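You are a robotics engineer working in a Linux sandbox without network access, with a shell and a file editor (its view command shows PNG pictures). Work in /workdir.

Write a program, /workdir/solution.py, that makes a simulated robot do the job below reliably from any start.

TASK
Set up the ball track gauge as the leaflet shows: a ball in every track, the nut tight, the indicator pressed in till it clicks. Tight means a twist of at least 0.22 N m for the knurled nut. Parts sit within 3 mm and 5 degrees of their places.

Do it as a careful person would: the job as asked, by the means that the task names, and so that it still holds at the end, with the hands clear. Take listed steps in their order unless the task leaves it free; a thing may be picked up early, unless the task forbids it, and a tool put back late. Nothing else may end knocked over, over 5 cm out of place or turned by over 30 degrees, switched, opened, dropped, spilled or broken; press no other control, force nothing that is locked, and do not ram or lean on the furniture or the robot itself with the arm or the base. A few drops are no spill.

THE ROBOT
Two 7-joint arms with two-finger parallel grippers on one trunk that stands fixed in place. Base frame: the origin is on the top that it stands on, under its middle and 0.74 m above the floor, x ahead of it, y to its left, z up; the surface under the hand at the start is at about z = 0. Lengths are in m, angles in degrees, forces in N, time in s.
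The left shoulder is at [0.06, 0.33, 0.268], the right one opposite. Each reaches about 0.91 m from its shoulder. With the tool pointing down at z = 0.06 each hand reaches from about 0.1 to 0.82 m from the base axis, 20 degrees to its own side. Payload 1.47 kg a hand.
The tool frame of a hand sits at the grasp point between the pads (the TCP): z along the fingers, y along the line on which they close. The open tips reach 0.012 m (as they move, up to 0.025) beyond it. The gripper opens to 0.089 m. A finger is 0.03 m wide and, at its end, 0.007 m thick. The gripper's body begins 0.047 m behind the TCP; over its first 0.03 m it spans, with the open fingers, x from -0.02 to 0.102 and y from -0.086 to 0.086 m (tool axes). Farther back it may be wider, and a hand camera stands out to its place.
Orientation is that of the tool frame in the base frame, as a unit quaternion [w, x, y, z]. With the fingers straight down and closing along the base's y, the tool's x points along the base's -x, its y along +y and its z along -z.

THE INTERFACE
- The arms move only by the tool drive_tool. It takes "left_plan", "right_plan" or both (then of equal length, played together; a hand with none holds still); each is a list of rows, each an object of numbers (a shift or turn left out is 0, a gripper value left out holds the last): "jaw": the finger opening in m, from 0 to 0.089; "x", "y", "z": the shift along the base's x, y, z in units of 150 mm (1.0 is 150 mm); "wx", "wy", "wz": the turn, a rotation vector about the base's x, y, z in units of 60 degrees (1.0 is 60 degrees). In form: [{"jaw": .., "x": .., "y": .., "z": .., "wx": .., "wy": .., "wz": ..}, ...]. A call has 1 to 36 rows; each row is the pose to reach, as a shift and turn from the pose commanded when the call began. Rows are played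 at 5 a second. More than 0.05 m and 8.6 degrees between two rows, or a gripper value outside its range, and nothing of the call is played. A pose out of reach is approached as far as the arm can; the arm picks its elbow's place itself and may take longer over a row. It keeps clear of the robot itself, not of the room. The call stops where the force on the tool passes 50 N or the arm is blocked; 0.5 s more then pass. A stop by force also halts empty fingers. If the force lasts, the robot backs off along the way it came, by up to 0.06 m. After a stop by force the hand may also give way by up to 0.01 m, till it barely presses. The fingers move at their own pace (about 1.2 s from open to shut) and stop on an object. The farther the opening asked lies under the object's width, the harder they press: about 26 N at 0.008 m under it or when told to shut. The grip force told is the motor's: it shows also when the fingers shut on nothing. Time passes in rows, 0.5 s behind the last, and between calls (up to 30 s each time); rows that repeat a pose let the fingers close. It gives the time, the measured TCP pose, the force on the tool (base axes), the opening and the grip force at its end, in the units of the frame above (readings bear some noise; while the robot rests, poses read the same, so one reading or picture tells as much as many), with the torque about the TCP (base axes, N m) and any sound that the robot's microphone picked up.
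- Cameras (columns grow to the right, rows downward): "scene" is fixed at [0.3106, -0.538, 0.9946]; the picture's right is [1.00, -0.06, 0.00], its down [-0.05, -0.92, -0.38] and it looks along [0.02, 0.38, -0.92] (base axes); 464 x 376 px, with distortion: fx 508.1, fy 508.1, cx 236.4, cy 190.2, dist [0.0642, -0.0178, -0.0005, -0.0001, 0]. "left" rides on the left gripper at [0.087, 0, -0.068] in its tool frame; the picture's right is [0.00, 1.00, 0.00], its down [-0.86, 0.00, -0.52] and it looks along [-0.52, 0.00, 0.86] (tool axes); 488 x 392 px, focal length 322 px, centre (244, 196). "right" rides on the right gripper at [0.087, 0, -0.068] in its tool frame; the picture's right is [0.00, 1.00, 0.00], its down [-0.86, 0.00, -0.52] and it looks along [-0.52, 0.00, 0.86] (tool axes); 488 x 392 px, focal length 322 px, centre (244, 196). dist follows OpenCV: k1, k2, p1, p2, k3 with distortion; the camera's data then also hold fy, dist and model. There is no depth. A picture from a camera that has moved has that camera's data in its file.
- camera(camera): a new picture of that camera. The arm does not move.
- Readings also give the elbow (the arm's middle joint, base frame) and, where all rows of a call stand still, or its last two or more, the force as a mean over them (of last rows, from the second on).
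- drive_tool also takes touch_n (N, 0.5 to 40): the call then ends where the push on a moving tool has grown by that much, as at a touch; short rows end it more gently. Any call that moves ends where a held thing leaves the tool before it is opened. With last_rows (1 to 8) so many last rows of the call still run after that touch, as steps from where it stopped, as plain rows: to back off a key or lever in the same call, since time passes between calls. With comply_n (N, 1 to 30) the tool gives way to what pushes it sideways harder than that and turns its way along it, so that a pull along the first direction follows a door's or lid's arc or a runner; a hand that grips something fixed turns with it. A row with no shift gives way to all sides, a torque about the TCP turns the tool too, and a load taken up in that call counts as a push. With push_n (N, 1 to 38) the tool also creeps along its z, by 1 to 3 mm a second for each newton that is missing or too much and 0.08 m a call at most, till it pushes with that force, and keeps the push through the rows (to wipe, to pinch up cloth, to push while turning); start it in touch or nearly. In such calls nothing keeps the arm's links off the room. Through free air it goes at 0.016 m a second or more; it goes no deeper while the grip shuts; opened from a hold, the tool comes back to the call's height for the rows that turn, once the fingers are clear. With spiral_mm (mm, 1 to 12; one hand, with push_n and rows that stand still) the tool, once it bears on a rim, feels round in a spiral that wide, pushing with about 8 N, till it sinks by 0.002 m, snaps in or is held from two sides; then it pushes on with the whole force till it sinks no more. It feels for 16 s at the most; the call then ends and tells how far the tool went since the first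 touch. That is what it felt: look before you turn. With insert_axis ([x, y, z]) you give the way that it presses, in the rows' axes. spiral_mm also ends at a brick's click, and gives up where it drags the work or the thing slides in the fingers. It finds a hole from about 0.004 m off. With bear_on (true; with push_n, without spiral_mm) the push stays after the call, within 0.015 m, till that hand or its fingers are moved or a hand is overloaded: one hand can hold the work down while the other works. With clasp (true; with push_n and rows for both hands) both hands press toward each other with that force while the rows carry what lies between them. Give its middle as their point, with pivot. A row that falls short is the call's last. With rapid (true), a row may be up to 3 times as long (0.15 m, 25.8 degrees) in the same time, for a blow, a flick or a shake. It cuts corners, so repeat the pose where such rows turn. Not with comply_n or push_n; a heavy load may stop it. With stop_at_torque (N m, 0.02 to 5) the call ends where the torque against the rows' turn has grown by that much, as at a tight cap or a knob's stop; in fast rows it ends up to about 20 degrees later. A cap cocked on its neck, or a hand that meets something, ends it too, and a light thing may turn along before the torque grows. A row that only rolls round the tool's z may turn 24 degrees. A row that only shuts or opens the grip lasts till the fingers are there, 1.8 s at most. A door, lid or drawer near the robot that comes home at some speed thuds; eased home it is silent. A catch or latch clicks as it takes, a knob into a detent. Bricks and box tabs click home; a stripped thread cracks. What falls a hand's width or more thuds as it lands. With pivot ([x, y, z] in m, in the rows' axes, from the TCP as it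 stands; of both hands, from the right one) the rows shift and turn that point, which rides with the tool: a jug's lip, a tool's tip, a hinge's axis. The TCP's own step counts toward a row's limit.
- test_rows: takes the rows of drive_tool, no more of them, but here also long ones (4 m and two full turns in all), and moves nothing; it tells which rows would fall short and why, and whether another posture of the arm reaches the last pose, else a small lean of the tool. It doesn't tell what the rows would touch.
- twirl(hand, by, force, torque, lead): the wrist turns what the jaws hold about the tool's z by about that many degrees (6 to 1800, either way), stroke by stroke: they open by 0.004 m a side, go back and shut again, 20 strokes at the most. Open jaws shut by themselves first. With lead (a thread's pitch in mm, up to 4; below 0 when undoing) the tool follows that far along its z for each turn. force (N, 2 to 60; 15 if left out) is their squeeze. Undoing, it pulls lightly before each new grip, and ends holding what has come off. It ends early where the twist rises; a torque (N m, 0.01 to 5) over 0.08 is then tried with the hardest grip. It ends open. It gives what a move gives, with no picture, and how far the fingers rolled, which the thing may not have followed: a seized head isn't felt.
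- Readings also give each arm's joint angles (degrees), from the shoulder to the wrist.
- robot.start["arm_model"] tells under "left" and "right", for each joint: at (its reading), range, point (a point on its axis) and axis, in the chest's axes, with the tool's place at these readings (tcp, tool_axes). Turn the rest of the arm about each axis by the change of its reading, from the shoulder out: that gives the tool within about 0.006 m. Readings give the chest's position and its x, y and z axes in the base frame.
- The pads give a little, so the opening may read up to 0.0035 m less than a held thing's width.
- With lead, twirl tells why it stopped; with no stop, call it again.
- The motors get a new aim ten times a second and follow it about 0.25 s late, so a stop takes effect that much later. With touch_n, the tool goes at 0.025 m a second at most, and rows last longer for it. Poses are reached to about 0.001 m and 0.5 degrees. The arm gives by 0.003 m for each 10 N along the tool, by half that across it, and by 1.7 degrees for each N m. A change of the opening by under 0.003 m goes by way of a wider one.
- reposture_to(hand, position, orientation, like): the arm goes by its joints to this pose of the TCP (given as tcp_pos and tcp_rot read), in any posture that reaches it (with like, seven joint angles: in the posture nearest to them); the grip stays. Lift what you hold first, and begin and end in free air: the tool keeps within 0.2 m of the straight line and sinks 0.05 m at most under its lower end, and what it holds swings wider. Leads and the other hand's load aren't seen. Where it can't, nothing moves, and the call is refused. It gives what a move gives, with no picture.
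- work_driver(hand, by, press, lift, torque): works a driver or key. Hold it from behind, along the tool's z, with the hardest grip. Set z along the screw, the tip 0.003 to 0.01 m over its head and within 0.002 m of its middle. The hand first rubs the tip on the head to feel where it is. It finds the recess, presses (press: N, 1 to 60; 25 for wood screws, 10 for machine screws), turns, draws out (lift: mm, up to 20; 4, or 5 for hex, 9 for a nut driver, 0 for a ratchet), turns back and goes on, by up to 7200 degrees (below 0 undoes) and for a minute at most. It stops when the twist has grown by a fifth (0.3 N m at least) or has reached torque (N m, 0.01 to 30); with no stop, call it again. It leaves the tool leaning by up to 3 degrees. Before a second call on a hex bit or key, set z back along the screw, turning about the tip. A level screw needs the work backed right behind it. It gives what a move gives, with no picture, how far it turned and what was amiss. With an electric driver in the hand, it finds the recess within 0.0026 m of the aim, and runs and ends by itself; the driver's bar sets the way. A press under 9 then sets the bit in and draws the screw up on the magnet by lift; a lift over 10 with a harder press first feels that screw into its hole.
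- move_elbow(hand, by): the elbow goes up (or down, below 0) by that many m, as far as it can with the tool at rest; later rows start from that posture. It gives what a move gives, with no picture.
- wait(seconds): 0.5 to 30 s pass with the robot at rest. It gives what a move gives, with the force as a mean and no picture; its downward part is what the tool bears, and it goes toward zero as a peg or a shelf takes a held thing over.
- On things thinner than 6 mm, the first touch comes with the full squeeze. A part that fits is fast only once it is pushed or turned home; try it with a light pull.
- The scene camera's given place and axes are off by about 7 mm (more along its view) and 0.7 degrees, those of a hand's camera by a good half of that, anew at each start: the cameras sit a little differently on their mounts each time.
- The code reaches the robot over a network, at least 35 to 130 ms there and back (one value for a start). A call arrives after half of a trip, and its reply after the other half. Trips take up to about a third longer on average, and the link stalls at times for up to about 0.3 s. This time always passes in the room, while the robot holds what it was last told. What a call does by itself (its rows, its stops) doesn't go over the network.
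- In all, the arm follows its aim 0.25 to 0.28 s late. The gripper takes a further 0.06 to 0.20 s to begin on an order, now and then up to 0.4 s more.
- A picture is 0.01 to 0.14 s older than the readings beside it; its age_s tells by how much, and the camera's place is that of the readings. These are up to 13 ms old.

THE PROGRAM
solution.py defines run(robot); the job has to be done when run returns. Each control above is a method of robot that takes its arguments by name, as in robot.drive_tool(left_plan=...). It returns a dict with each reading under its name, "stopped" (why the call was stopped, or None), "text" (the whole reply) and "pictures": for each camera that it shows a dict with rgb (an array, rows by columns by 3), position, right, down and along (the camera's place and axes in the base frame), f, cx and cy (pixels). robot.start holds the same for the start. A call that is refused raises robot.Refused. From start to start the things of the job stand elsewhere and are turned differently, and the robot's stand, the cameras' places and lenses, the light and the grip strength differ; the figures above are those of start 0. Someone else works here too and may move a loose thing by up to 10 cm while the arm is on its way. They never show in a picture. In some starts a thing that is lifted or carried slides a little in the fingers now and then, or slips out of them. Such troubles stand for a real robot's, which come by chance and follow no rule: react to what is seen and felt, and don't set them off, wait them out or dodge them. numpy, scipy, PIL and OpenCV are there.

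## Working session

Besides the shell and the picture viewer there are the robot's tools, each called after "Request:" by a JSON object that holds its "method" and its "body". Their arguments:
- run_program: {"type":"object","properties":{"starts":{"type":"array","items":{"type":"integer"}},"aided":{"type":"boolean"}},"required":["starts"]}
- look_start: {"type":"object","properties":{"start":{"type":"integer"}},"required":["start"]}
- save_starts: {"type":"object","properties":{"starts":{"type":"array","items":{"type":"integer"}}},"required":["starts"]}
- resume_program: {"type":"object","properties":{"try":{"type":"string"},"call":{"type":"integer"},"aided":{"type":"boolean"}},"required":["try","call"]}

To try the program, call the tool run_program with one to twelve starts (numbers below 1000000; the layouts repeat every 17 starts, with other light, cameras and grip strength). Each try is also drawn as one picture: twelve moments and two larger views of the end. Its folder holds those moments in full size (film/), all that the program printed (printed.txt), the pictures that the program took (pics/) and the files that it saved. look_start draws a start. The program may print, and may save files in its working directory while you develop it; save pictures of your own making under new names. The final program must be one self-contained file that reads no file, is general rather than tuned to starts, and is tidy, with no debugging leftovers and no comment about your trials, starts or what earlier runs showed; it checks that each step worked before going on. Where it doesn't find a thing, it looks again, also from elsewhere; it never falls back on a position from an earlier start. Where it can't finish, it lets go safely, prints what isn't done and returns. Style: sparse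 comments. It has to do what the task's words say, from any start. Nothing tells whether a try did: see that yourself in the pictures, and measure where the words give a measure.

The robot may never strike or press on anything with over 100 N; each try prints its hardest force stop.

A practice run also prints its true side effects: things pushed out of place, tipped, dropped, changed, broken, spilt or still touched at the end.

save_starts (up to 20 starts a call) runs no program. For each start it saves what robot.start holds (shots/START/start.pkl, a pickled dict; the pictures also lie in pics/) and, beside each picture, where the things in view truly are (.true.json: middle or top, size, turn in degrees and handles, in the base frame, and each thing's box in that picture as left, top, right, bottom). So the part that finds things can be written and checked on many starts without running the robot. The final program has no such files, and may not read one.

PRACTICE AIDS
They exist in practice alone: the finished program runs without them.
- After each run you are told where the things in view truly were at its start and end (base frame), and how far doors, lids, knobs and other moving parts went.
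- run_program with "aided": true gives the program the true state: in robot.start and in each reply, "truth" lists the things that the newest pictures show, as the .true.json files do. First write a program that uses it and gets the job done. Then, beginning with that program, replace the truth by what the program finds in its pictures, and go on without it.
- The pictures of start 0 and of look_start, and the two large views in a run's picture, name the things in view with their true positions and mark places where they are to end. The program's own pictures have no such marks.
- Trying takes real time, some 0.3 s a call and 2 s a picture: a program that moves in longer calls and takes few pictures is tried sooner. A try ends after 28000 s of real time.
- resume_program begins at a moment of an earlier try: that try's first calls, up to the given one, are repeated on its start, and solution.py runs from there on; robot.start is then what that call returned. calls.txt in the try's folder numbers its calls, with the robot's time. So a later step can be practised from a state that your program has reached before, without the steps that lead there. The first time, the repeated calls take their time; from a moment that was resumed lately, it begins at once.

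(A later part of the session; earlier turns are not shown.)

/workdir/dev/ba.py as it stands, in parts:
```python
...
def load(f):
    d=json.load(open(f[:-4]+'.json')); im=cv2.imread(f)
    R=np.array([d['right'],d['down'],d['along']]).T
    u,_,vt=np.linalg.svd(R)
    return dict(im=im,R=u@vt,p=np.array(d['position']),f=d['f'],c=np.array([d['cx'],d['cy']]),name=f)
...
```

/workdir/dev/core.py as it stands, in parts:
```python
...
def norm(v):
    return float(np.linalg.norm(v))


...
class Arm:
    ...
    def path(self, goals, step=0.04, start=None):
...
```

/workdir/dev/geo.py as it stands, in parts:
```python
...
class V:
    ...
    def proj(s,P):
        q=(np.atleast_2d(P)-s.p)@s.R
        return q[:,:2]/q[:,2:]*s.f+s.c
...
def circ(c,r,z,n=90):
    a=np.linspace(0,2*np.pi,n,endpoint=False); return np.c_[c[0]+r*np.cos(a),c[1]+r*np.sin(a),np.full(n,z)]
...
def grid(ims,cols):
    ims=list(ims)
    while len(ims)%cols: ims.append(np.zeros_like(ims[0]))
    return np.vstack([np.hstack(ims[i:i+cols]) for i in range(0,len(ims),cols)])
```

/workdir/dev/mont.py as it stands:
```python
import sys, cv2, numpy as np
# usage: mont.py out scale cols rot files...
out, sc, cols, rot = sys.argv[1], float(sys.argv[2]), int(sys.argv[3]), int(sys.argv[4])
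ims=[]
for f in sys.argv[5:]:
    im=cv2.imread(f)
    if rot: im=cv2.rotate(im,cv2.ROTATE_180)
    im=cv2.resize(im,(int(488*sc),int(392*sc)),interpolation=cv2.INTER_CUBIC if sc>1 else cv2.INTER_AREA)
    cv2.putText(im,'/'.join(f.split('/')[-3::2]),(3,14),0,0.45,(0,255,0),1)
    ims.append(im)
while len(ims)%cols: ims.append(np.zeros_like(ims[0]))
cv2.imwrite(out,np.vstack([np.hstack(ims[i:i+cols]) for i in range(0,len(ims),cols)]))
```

View /workdir/view/scenes0.png

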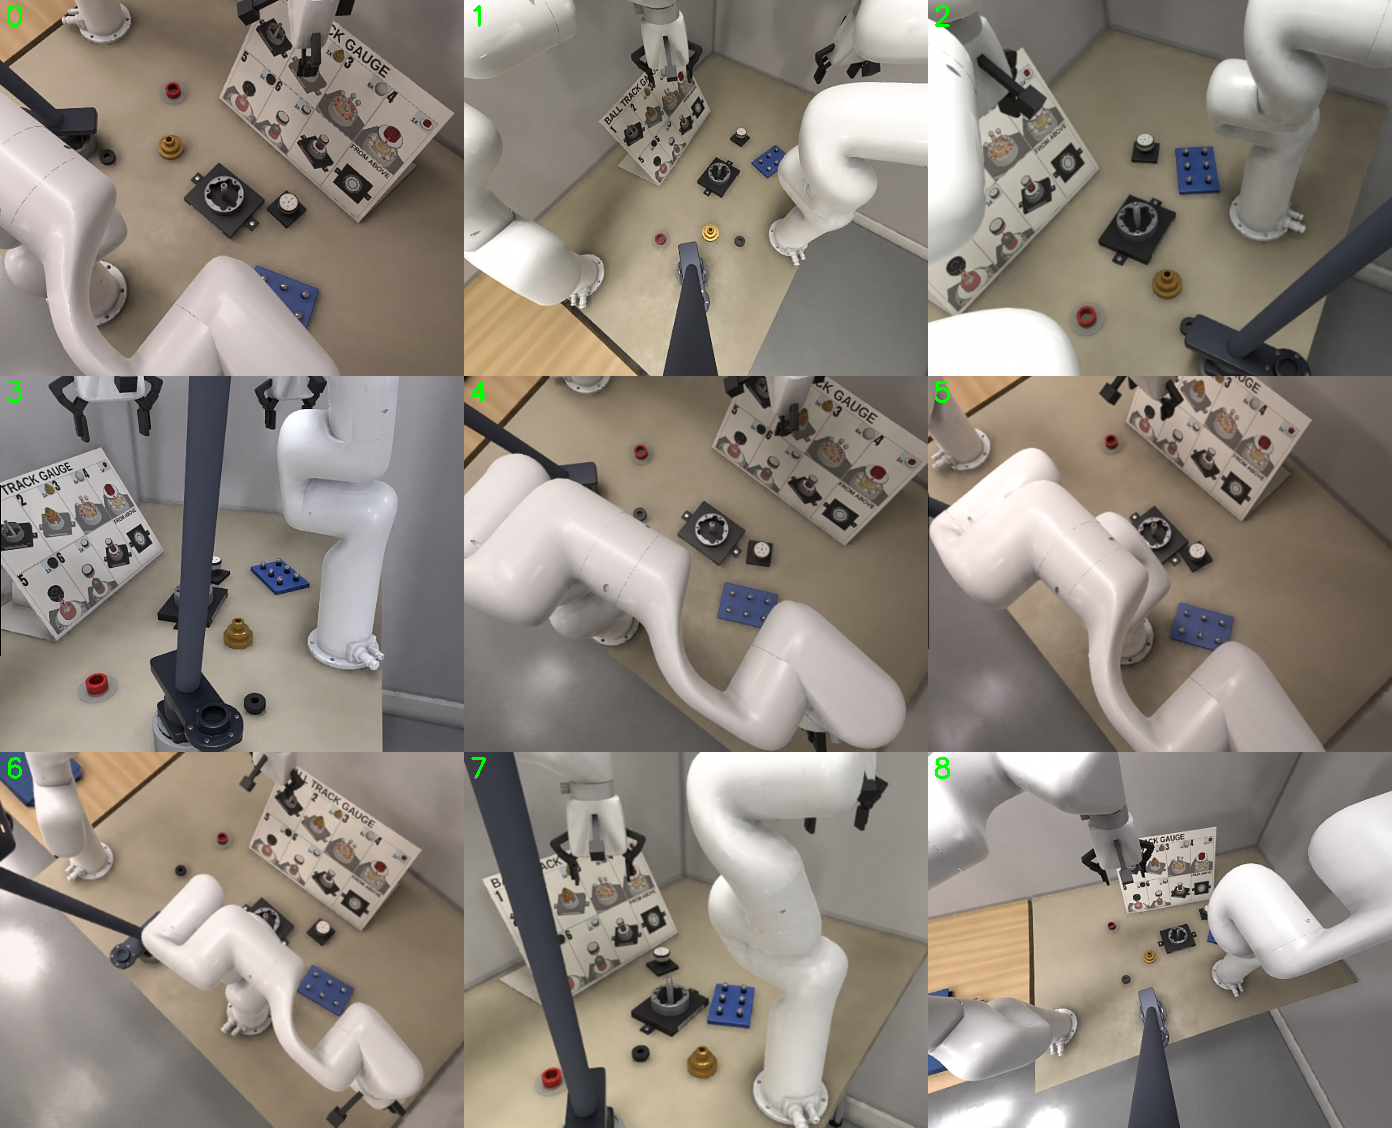

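View /workdir/view/scenes1.png

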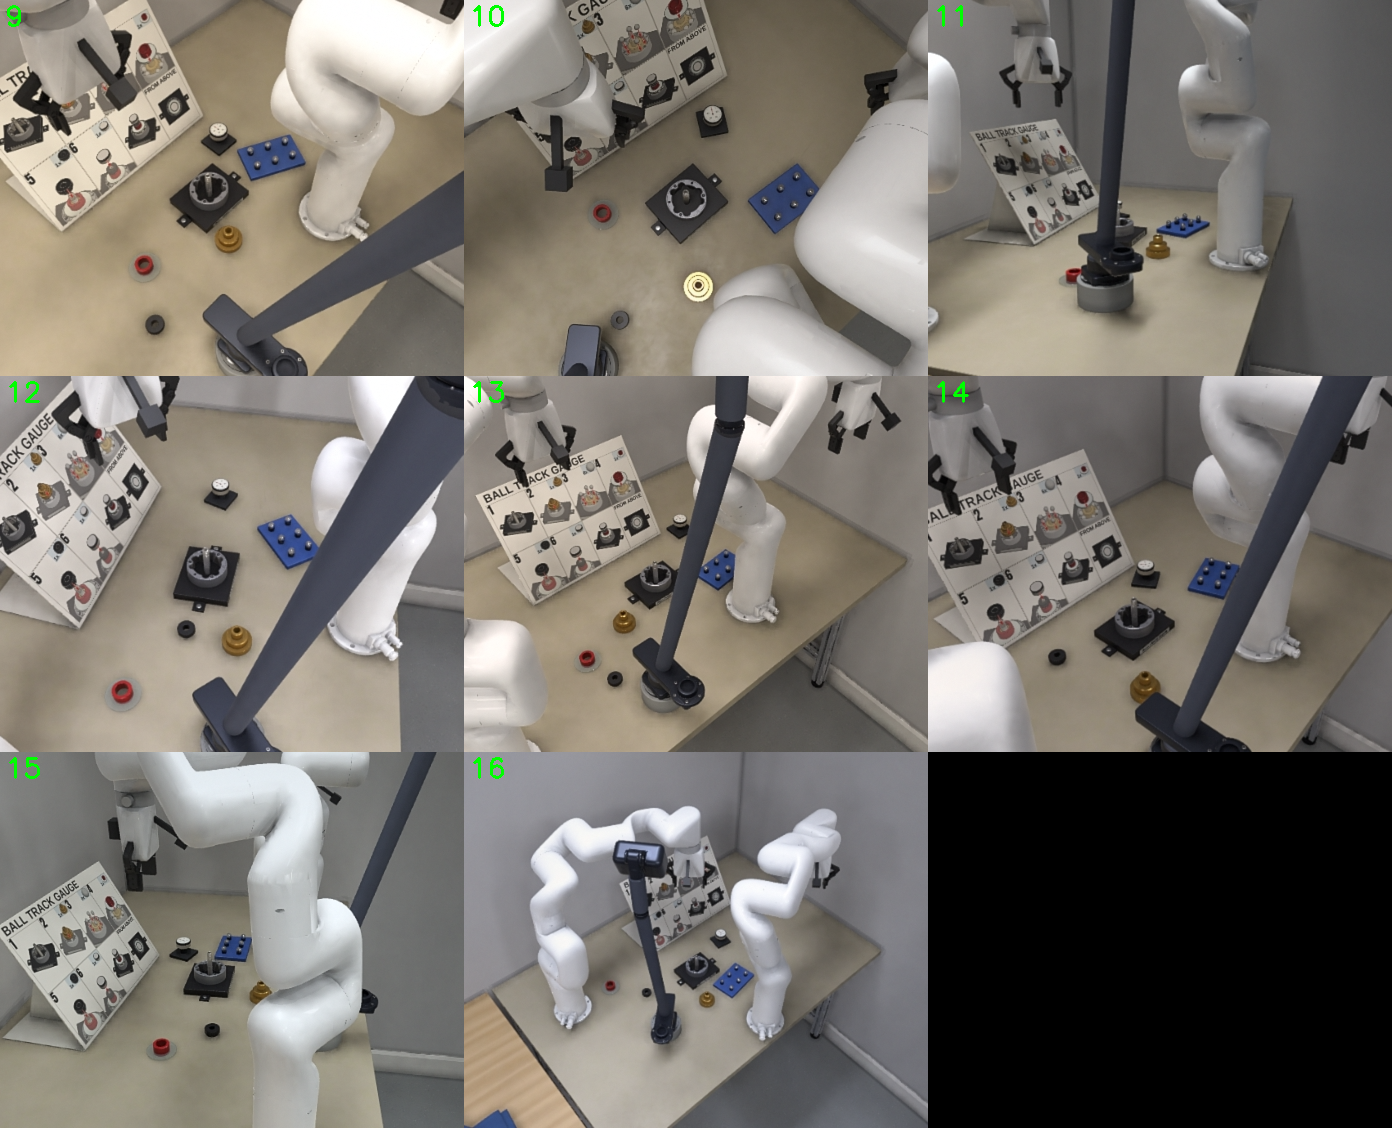

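```bash
cd /workdir && python3 dev/mont.py view/a.png 0.75 3 1 $(for s in 1 2 5 9; do ls runs/011_start$s/pics/*_right.png | tail -3; done) && python3 dev/mont.py view/b.png 0.75 4 1 $(for n in 010 013 017 024 037 061 168 170 172 183 187 191 194 197 202 216; do echo runs/008_start0/pics/${n}_right.png; done); python3 - <<'E'
import json,glob,numpy as np
for s in range(17):
    T={}
    for f in glob.glob(f'shots/{s}/pics/*.true.json'):
        for t in json.load(open(f))['things']:
            if t['name']!='steel ball': T[t['name']]=(t['centre'][:2],t['yaw'])
    print(s,' '.join(f"{k.split()[-1][:5]}{'*' if k=='indicator stand' else ''}:{v[0][0]:.3f},{v[0][1]:.3f}"+(f"@{v[1]:.0f}" if k in('leaflet','ball stand') else '') for k,v in T.items() if k!='indicator stand'))
E
```

```text
0 cone:0.213,-0.023 cover:0.221,0.121 nut:0.077,-0.040 indic:0.452,-0.180 leafl:0.534,0.002@-50 stand:0.419,-0.364@-25
1 cone:0.116,-0.079 cover:0.126,0.086 nut:0.072,-0.169 indic:0.487,-0.278 leafl:0.551,0.015@-38 stand:0.355,-0.370@-62
2 cone:0.162,-0.099 cover:0.261,0.023 nut:0.090,-0.040 indic:0.356,-0.386 leafl:0.542,-0.097@-96
3 cone:0.174,-0.175 cover:0.173,0.087 nut:0.010,-0.112 indic:0.423,-0.249 stand:0.338,-0.379@-6 leafl:0.550,0.023@-49
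4 cover:0.174,0.083 nut:0.153,-0.082 indic:0.433,-0.220 leafl:0.571,-0.011@-47 stand:0.384,-0.345@-21
5 cover:0.361,0.095 indic:0.315,-0.291 leafl:0.544,-0.080@-86 stand:0.206,-0.430@-57
6 cover:0.383,0.098 nut:0.221,0.113 indic:0.367,-0.317 leafl:0.529,-0.180@-86 stand:0.247,-0.437@-77
7 cone:0.148,-0.192 cover:0.159,0.075 nut:0.195,-0.082 indic:0.493,-0.152 leafl:0.579,0.009@-47 stand:0.314,-0.285@-20
8 cone:0.222,-0.049 cover:0.416,0.076 nut:0.157,0.067 indic:0.355,-0.360 leafl:0.539,-0.223@-95
9 cone:0.170,-0.141 cover:0.251,0.012 nut:0.149,0.074 indic:0.364,-0.313 leafl:0.535,-0.132@-88
10 cone:0.157,-0.188 cover:0.290,0.014 nut:0.087,-0.044 indic:0.507,-0.195 stand:0.348,-0.356@-49 leafl:0.558,0.000@-50
11 cone:0.173,-0.190 cover:0.114,0.021 indic:0.508,-0.221 leafl:0.578,-0.030@-43 stand:0.322,-0.340@-59
12 cone:0.160,-0.115 cover:0.185,0.102 nut:0.234,-0.051 indic:0.509,-0.306 leafl:0.560,0.013@-50 stand:0.308,-0.352@-7
13 cone:0.215,-0.045 cover:0.181,0.081 nut:0.095,0.064 indic:0.408,-0.384 leafl:0.520,-0.115@-88
14 cone:0.146,-0.080 cover:0.374,0.110 nut:0.330,-0.031 indic:0.371,-0.335 leafl:0.528,-0.152@-90 stand:0.249,-0.442@-72
15 cone:0.135,-0.130 cover:0.321,0.092 nut:0.228,0.020 indic:0.370,-0.321 leafl:0.550,-0.104@-96 stand:0.235,-0.372@-91
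16 cone:0.124,-0.128 cover:0.159,0.219 nut:0.140,0.086 indic:0.412,-0.163 leafl:0.534,0.017@-44 stand:0.220,-0.219@-36
```

View /workdir/view/a.png

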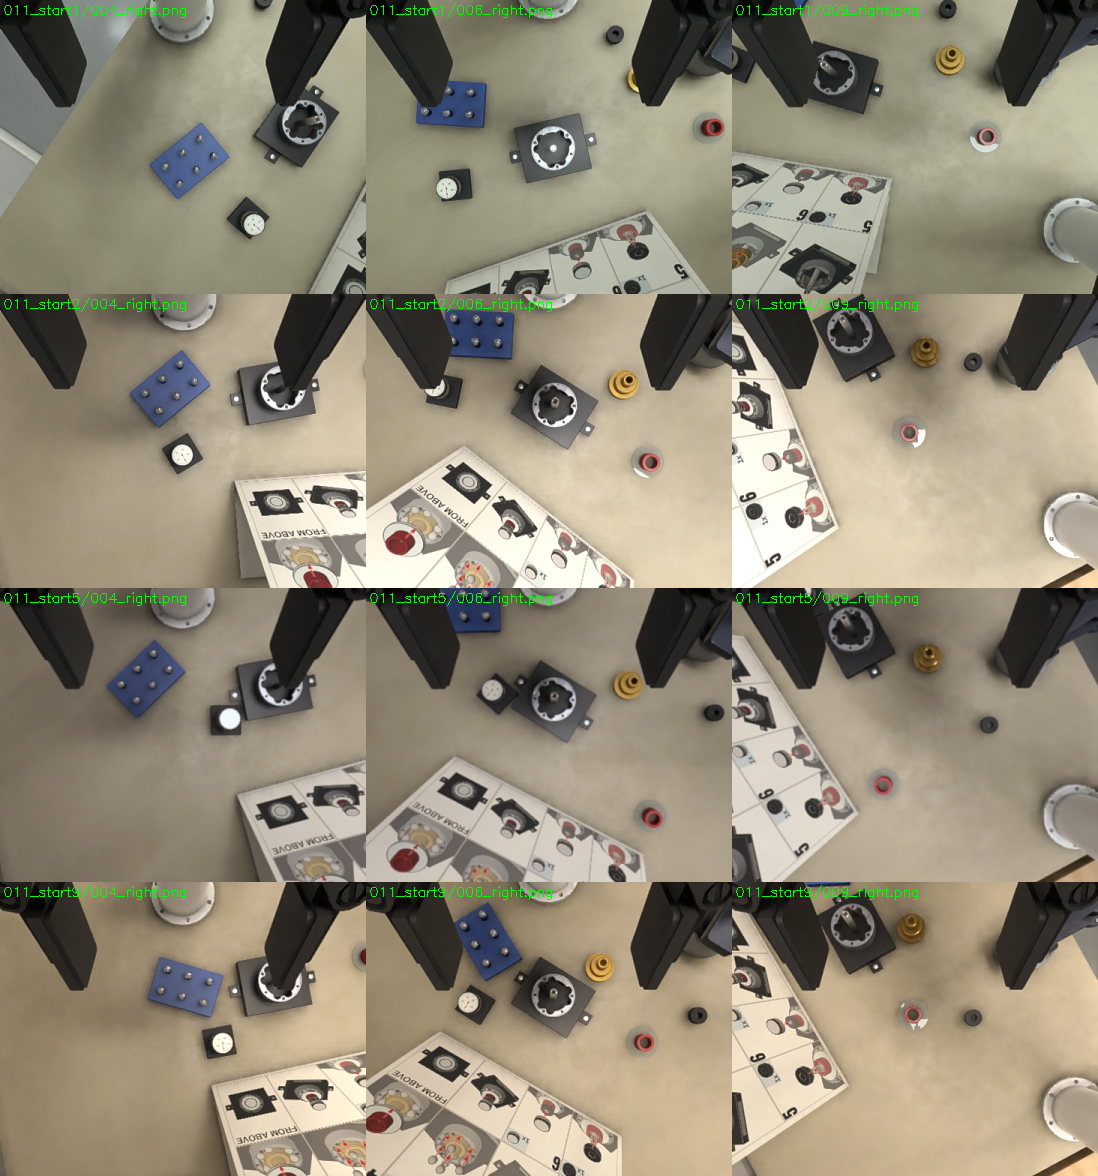

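View /workdir/view/b.png

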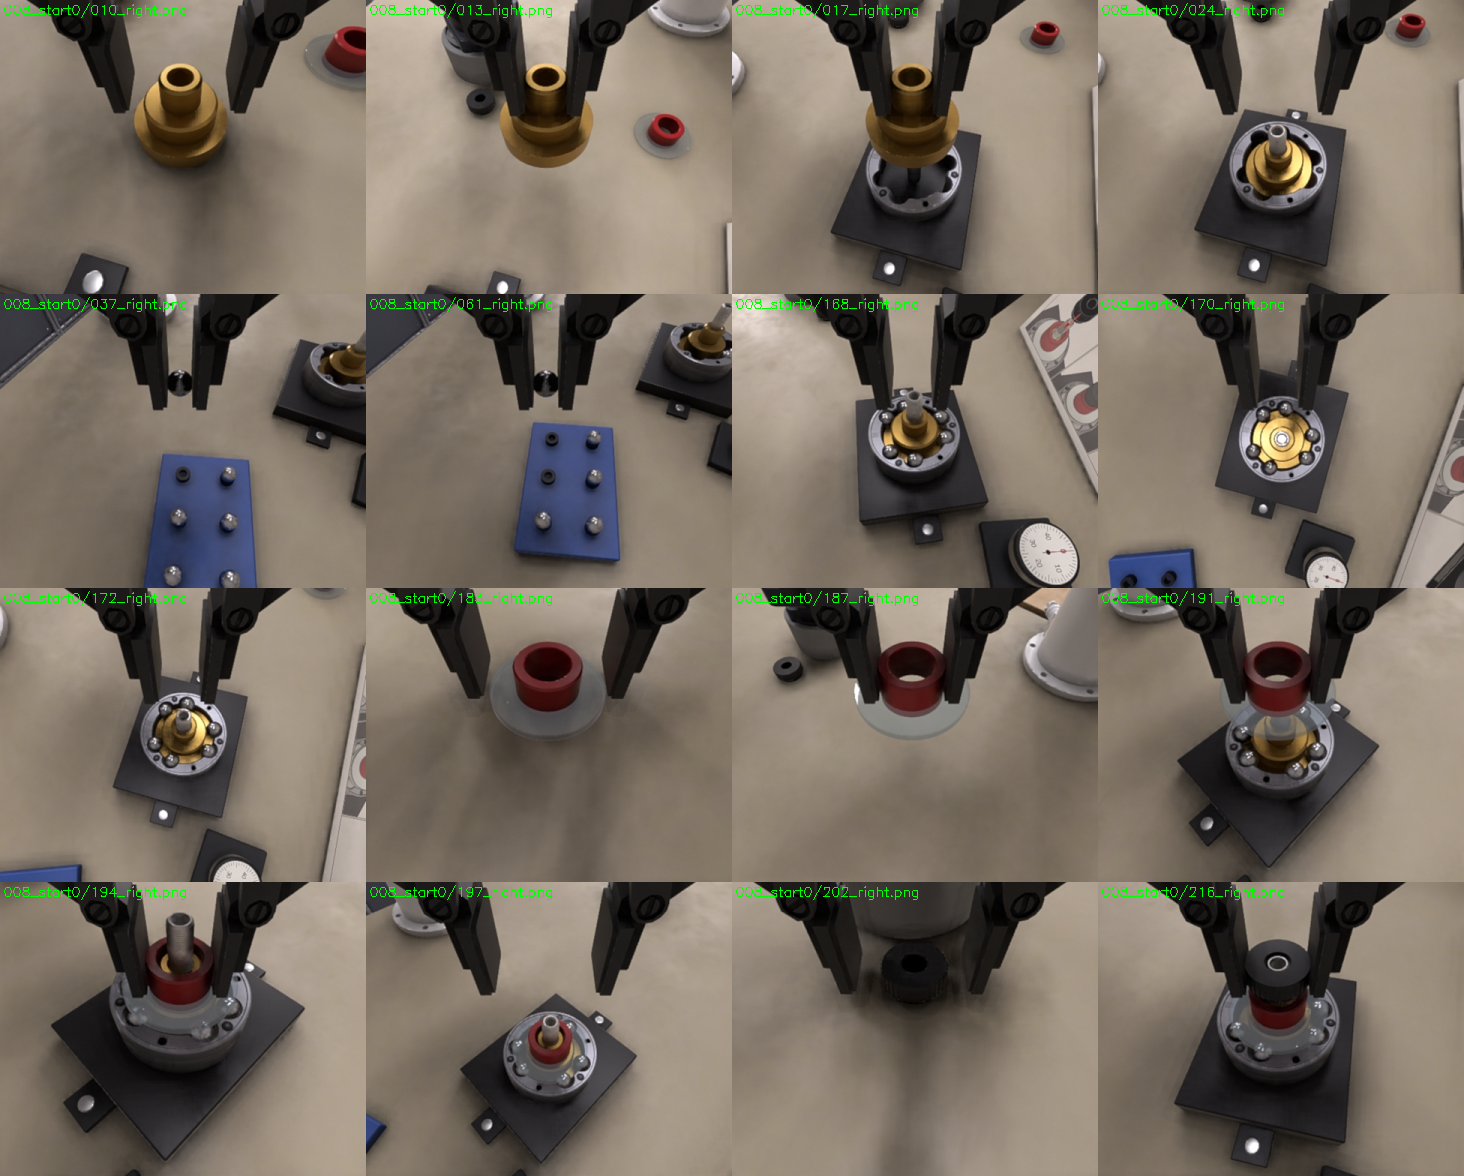

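```bash
cd /workdir && cat runs/011_start1/pics/004_right.json; echo; ls runs/011_start1 runs/011_start1/pics; cat > dev/truth.py <<'E'
import json,glob,numpy as np
def truth(s):
    T={'balls':[]}
    for f in sorted(glob.glob(f'/workdir/shots/{s%17}/pics/*.true.json')):
        for t in json.load(open(f))['things']:
            if t['name']=='steel ball':
                if all(np.linalg.norm(np.subtract(t['centre'],b))>0.005 for b in T['balls']): T['balls'].append(t['centre'])
            else: T[{'gauge cone':'cone','ball cover':'cover','knurled nut':'nut','round indicator':'indicator','leaflet':'leaflet','ball stand':'stand','indicator stand':'istand'}[t['name']]]=(np.array(t['centre']),t['yaw'])
    return T
E
cat > dev/m5.py <<'E'
import sys; sys.path.insert(0,'dev')
from geo import *; from truth import truth
np.set_printoptions(precision=2,suppress=True,linewidth=200)
for s in range(1,10):
    vs=[V(f,np.zeros(6)) for f in sorted(glob.glob(f'runs/011_start{s}/pics/*_right.png'))[1:]]
    T=truth(s)
    px=np.vstack([v.im[140:,:,::-1].reshape(-1,3) for v in vs]).astype(float); px=px[(px.max(1)<250)&(px.min(1)>50)]
    L=np.log(px+8); ch=np.median(L-L.mean(1,keepdims=True),0)
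    print(s,'table',ch,[int(np.median(v.im[140:])) for v in vs])
    for k,r,z in (('cone',.016,.03),('cover',.014,.021),('nut',.012,.016),('indicator',.010,.047),('stand',.012,.01),('leaflet',0,0)):
        if k not in T: continue
        out=[]
        for v in vs:
            P=circ(T[k][0],r,z,24)
            if k=='leaflet':
                a=np.radians(T[k][1]); ex=np.array([np.cos(a),np.sin(a),0]); ey=np.array([-ex[1],ex[0],0])
                P=np.array([T[k][0]*[1,1,0]+ex*x+ey*(-.096+h*.65)+[0,0,h] for x in np.linspace(-.19,.19,30) for h in (.01,.02,.1,.11,.12)])
            uv=v.proj(P).round().astype(int); ok=(uv[:,0]>0)&(uv[:,0]<488)&(uv[:,1]>0)&(uv[:,1]<392)&((uv[:,1]<240)|(abs(uv[:,0]-244)<100))
            if ok.sum()<20: continue
            l=np.log(v.im[uv[ok,1],uv[ok,0],::-1]+8.)-ch-np.log(np.median(v.im[140:])+8)
            out.append(np.median(np.c_[l.mean(1),l[:,0]-l[:,1],l[:,2]-l[:,1]],0))
        print('    ',k,*out)
E
python3 dev/m5.py
```

```text
{"position": [0.3295, -0.3796, 0.4798], "right": [-0.1855, -0.9827, -0.0012], "down": [-0.9827, 0.1855, 0.0015], "along": [-0.0012, 0.0014, -1.0], "f": 321.6, "cx": 244.0, "cy": 196.0, "age_s": 0.089}
runs/011_start1:
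calls.txt
film
film.png
pics
printed.txt
solution.py

runs/011_start1/pics:
000_left.json
000_left.png
000_right.json
000_right.png
000_scene.json
000_scene.png
004_right.json
004_right.png
006_right.json
006_right.png
009_right.json
009_right.png
1 table [ 0.06  0.05 -0.1 ] [124, 130, 141]
     cone [-0.17  0.14 -0.43]
     cover [-0.26  0.68  0.08] [-0.    0.22  0.07]
     nut [-0.58 -0.03  0.12]
     indicator [ 0.55 -0.05  0.09] [ 0.5  -0.05  0.09]
     stand [-0.16 -0.2   0.49]
     leaflet [ 0.27 -0.02  0.07] [ 0.21 -0.03  0.07] [ 0.19 -0.03  0.07]
2 table [ 0.1   0.02 -0.12] [131, 148, 157]
     cone [-0.7   0.18 -0.5 ]
     cover [0.04 0.48 0.13] [-0.01  0.3   0.12]
     nut [-0.87 -0.04  0.15]
     indicator [ 0.6  -0.05  0.1 ]
     leaflet [ 0.51 -0.03  0.07] [ 0.41 -0.03  0.07] [ 0.36 -0.04  0.08]
3 table [ 0.09  0.   -0.09] [115, 141, 149]
     cone [ 0.13  0.13 -0.43] [-0.53  0.18 -0.45]
     cover [-0.05  0.1   0.04] [0.2  0.   0.09]
     nut
     indicator [ 0.71 -0.05  0.08] [ 0.47 -0.05  0.08]
     stand [-0.07 -0.2   0.48]
     leaflet [ 0.47 -0.03  0.06] [ 0.27 -0.03  0.06] [ 0.09 -0.03  0.06]
4 table [ 0.08  0.02 -0.11] [124, 128, 135]
     cover [-0.21  0.72  0.1 ] [0.24 0.2  0.12]
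     nut [-0.61 -0.05  0.13]
     indicator [ 0.59 -0.05  0.09] [ 0.51 -0.05  0.09]
     stand [-0.12 -0.22  0.51] [-0.53 -0.32  0.61]
     leaflet [ 0.34 -0.03  0.06] [ 0.25 -0.03  0.07] [ 0.16 -0.03  0.07]
5 table [ 0.09  0.02 -0.11] [112, 122, 128]
     cover [-0.16  0.65  0.12] [-0.14  0.65  0.13]
     indicator [ 0.76 -0.1   0.15] [ 0.35 -0.04  0.09]
     stand [-0.39 -0.21  0.5 ]
     leaflet [ 0.48 -0.03  0.08] [ 0.39 -0.03  0.08] [ 0.39 -0.04  0.08]
6 table [ 0.14  0.02 -0.16] [122, 133, 130]
     cover [-0.47  0.85  0.11] [-0.35  0.32  0.08]
     nut [-0.67 -0.03  0.15] [-0.69 -0.03  0.15]
     indicator [ 0.59 -0.06  0.1 ]
     stand [-0.46 -0.24  0.53]
     leaflet [ 0.34 -0.03  0.07] [ 0.33 -0.03  0.08] [ 0.3  -0.04  0.07]
7 table [ 0.08  0.03 -0.11] [139, 140, 148]
     cone [-0.13  0.15 -0.47] [-0.52  0.18 -0.48]
     cover [-1.05  0.76 -0.03] [-0.35  0.33  0.1 ]
     nut [-0.62 -0.04  0.13]
     indicator [ 0.56 -0.05  0.1 ] [ 0.46 -0.05  0.09]
     stand [-0.09 -0.19  0.47] [-0.61 -0.26  0.56]
     leaflet [ 0.3  -0.03  0.07] [ 0.21 -0.03  0.07] [ 0.13 -0.03  0.07]
8 table [ 0.07  0.01 -0.09] [124, 143, 144]
     cone [ 0.17  0.13 -0.45] [-0.17  0.16 -0.47]
     cover [-0.72  1.    0.12] [-0.42  0.92  0.13]
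     nut [-0.95 -0.04  0.16] [-0.61 -0.04  0.15]
     indicator [ 0.68 -0.06  0.1 ]
     leaflet [ 0.37 -0.03  0.07] [ 0.31 -0.03  0.07] [ 0.23 -0.03  0.07]
9 table [ 0.14  0.03 -0.17] [128, 128, 144]
     cone [ 0.04  0.15 -0.45] [-0.79  0.17 -0.47]
     cover [-0.04  0.49  0.12] [-0.36  0.32  0.09]
     nut [-0.72 -0.03  0.11] [-0.64 -0.04  0.13]
     indicator [ 0.62 -0.09  0.11]
     leaflet [ 0.5  -0.03  0.08] [ 0.31 -0.03  0.08] [ 0.28 -0.04  0.08]
```

```bash
cd /workdir && cat > dev/m6.py <<'E'
import sys; sys.path.insert(0,'dev')
from geo import *
CAM=np.array([0.0864,0,-0.0678]); AX=np.array([[0,-.85584,-.51723],[1,0,0],[0,-.51723,.85584]])
def tip(w): return np.sqrt(0.055**2-(w/2-0.0085)**2)-0.030
out=[]
for f,w in (('runs/008_start0/pics/010_right.png',.05),('runs/008_start0/pics/037_right.png',.0140),('runs/003_start0/pics/000_right.png',.0888),('runs/008_start0/pics/187_right.png',.0335)):
    v=V(f); v0=V(f,np.zeros(6)); R=v0.R@AX.T; p=v0.p-R@CAM
    im=cv2.resize((255*(v.im/255.)**.5).astype(np.uint8),None,fx=3,fy=3,interpolation=cv2.INTER_CUBIC)
    for s in (-1,1):
        for (dz,t,hx) in ((0,.007,.015),(.012,.007,.015),(.013,.011,.015),(.04,.016,.015),(.055,.035,.015)):
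            P=np.array([[x,s*(w/2+y),tip(w)-dz] for x,y in ((-hx,0),(hx,0),(hx,t),(-hx,t))])
            q=(v.proj(P@R.T+p)+.5)*3-.5
            cv2.polylines(im,[(q*16).astype(np.int32)],True,(0,255,0),1,cv2.LINE_AA,4)
    im=cv2.rotate(im,cv2.ROTATE_180)[:520]
    out.append(im[:,:900])
cv2.imwrite('view/a.png',grid(out,2))
E
python3 dev/m6.py
```

```text
(no output)
```

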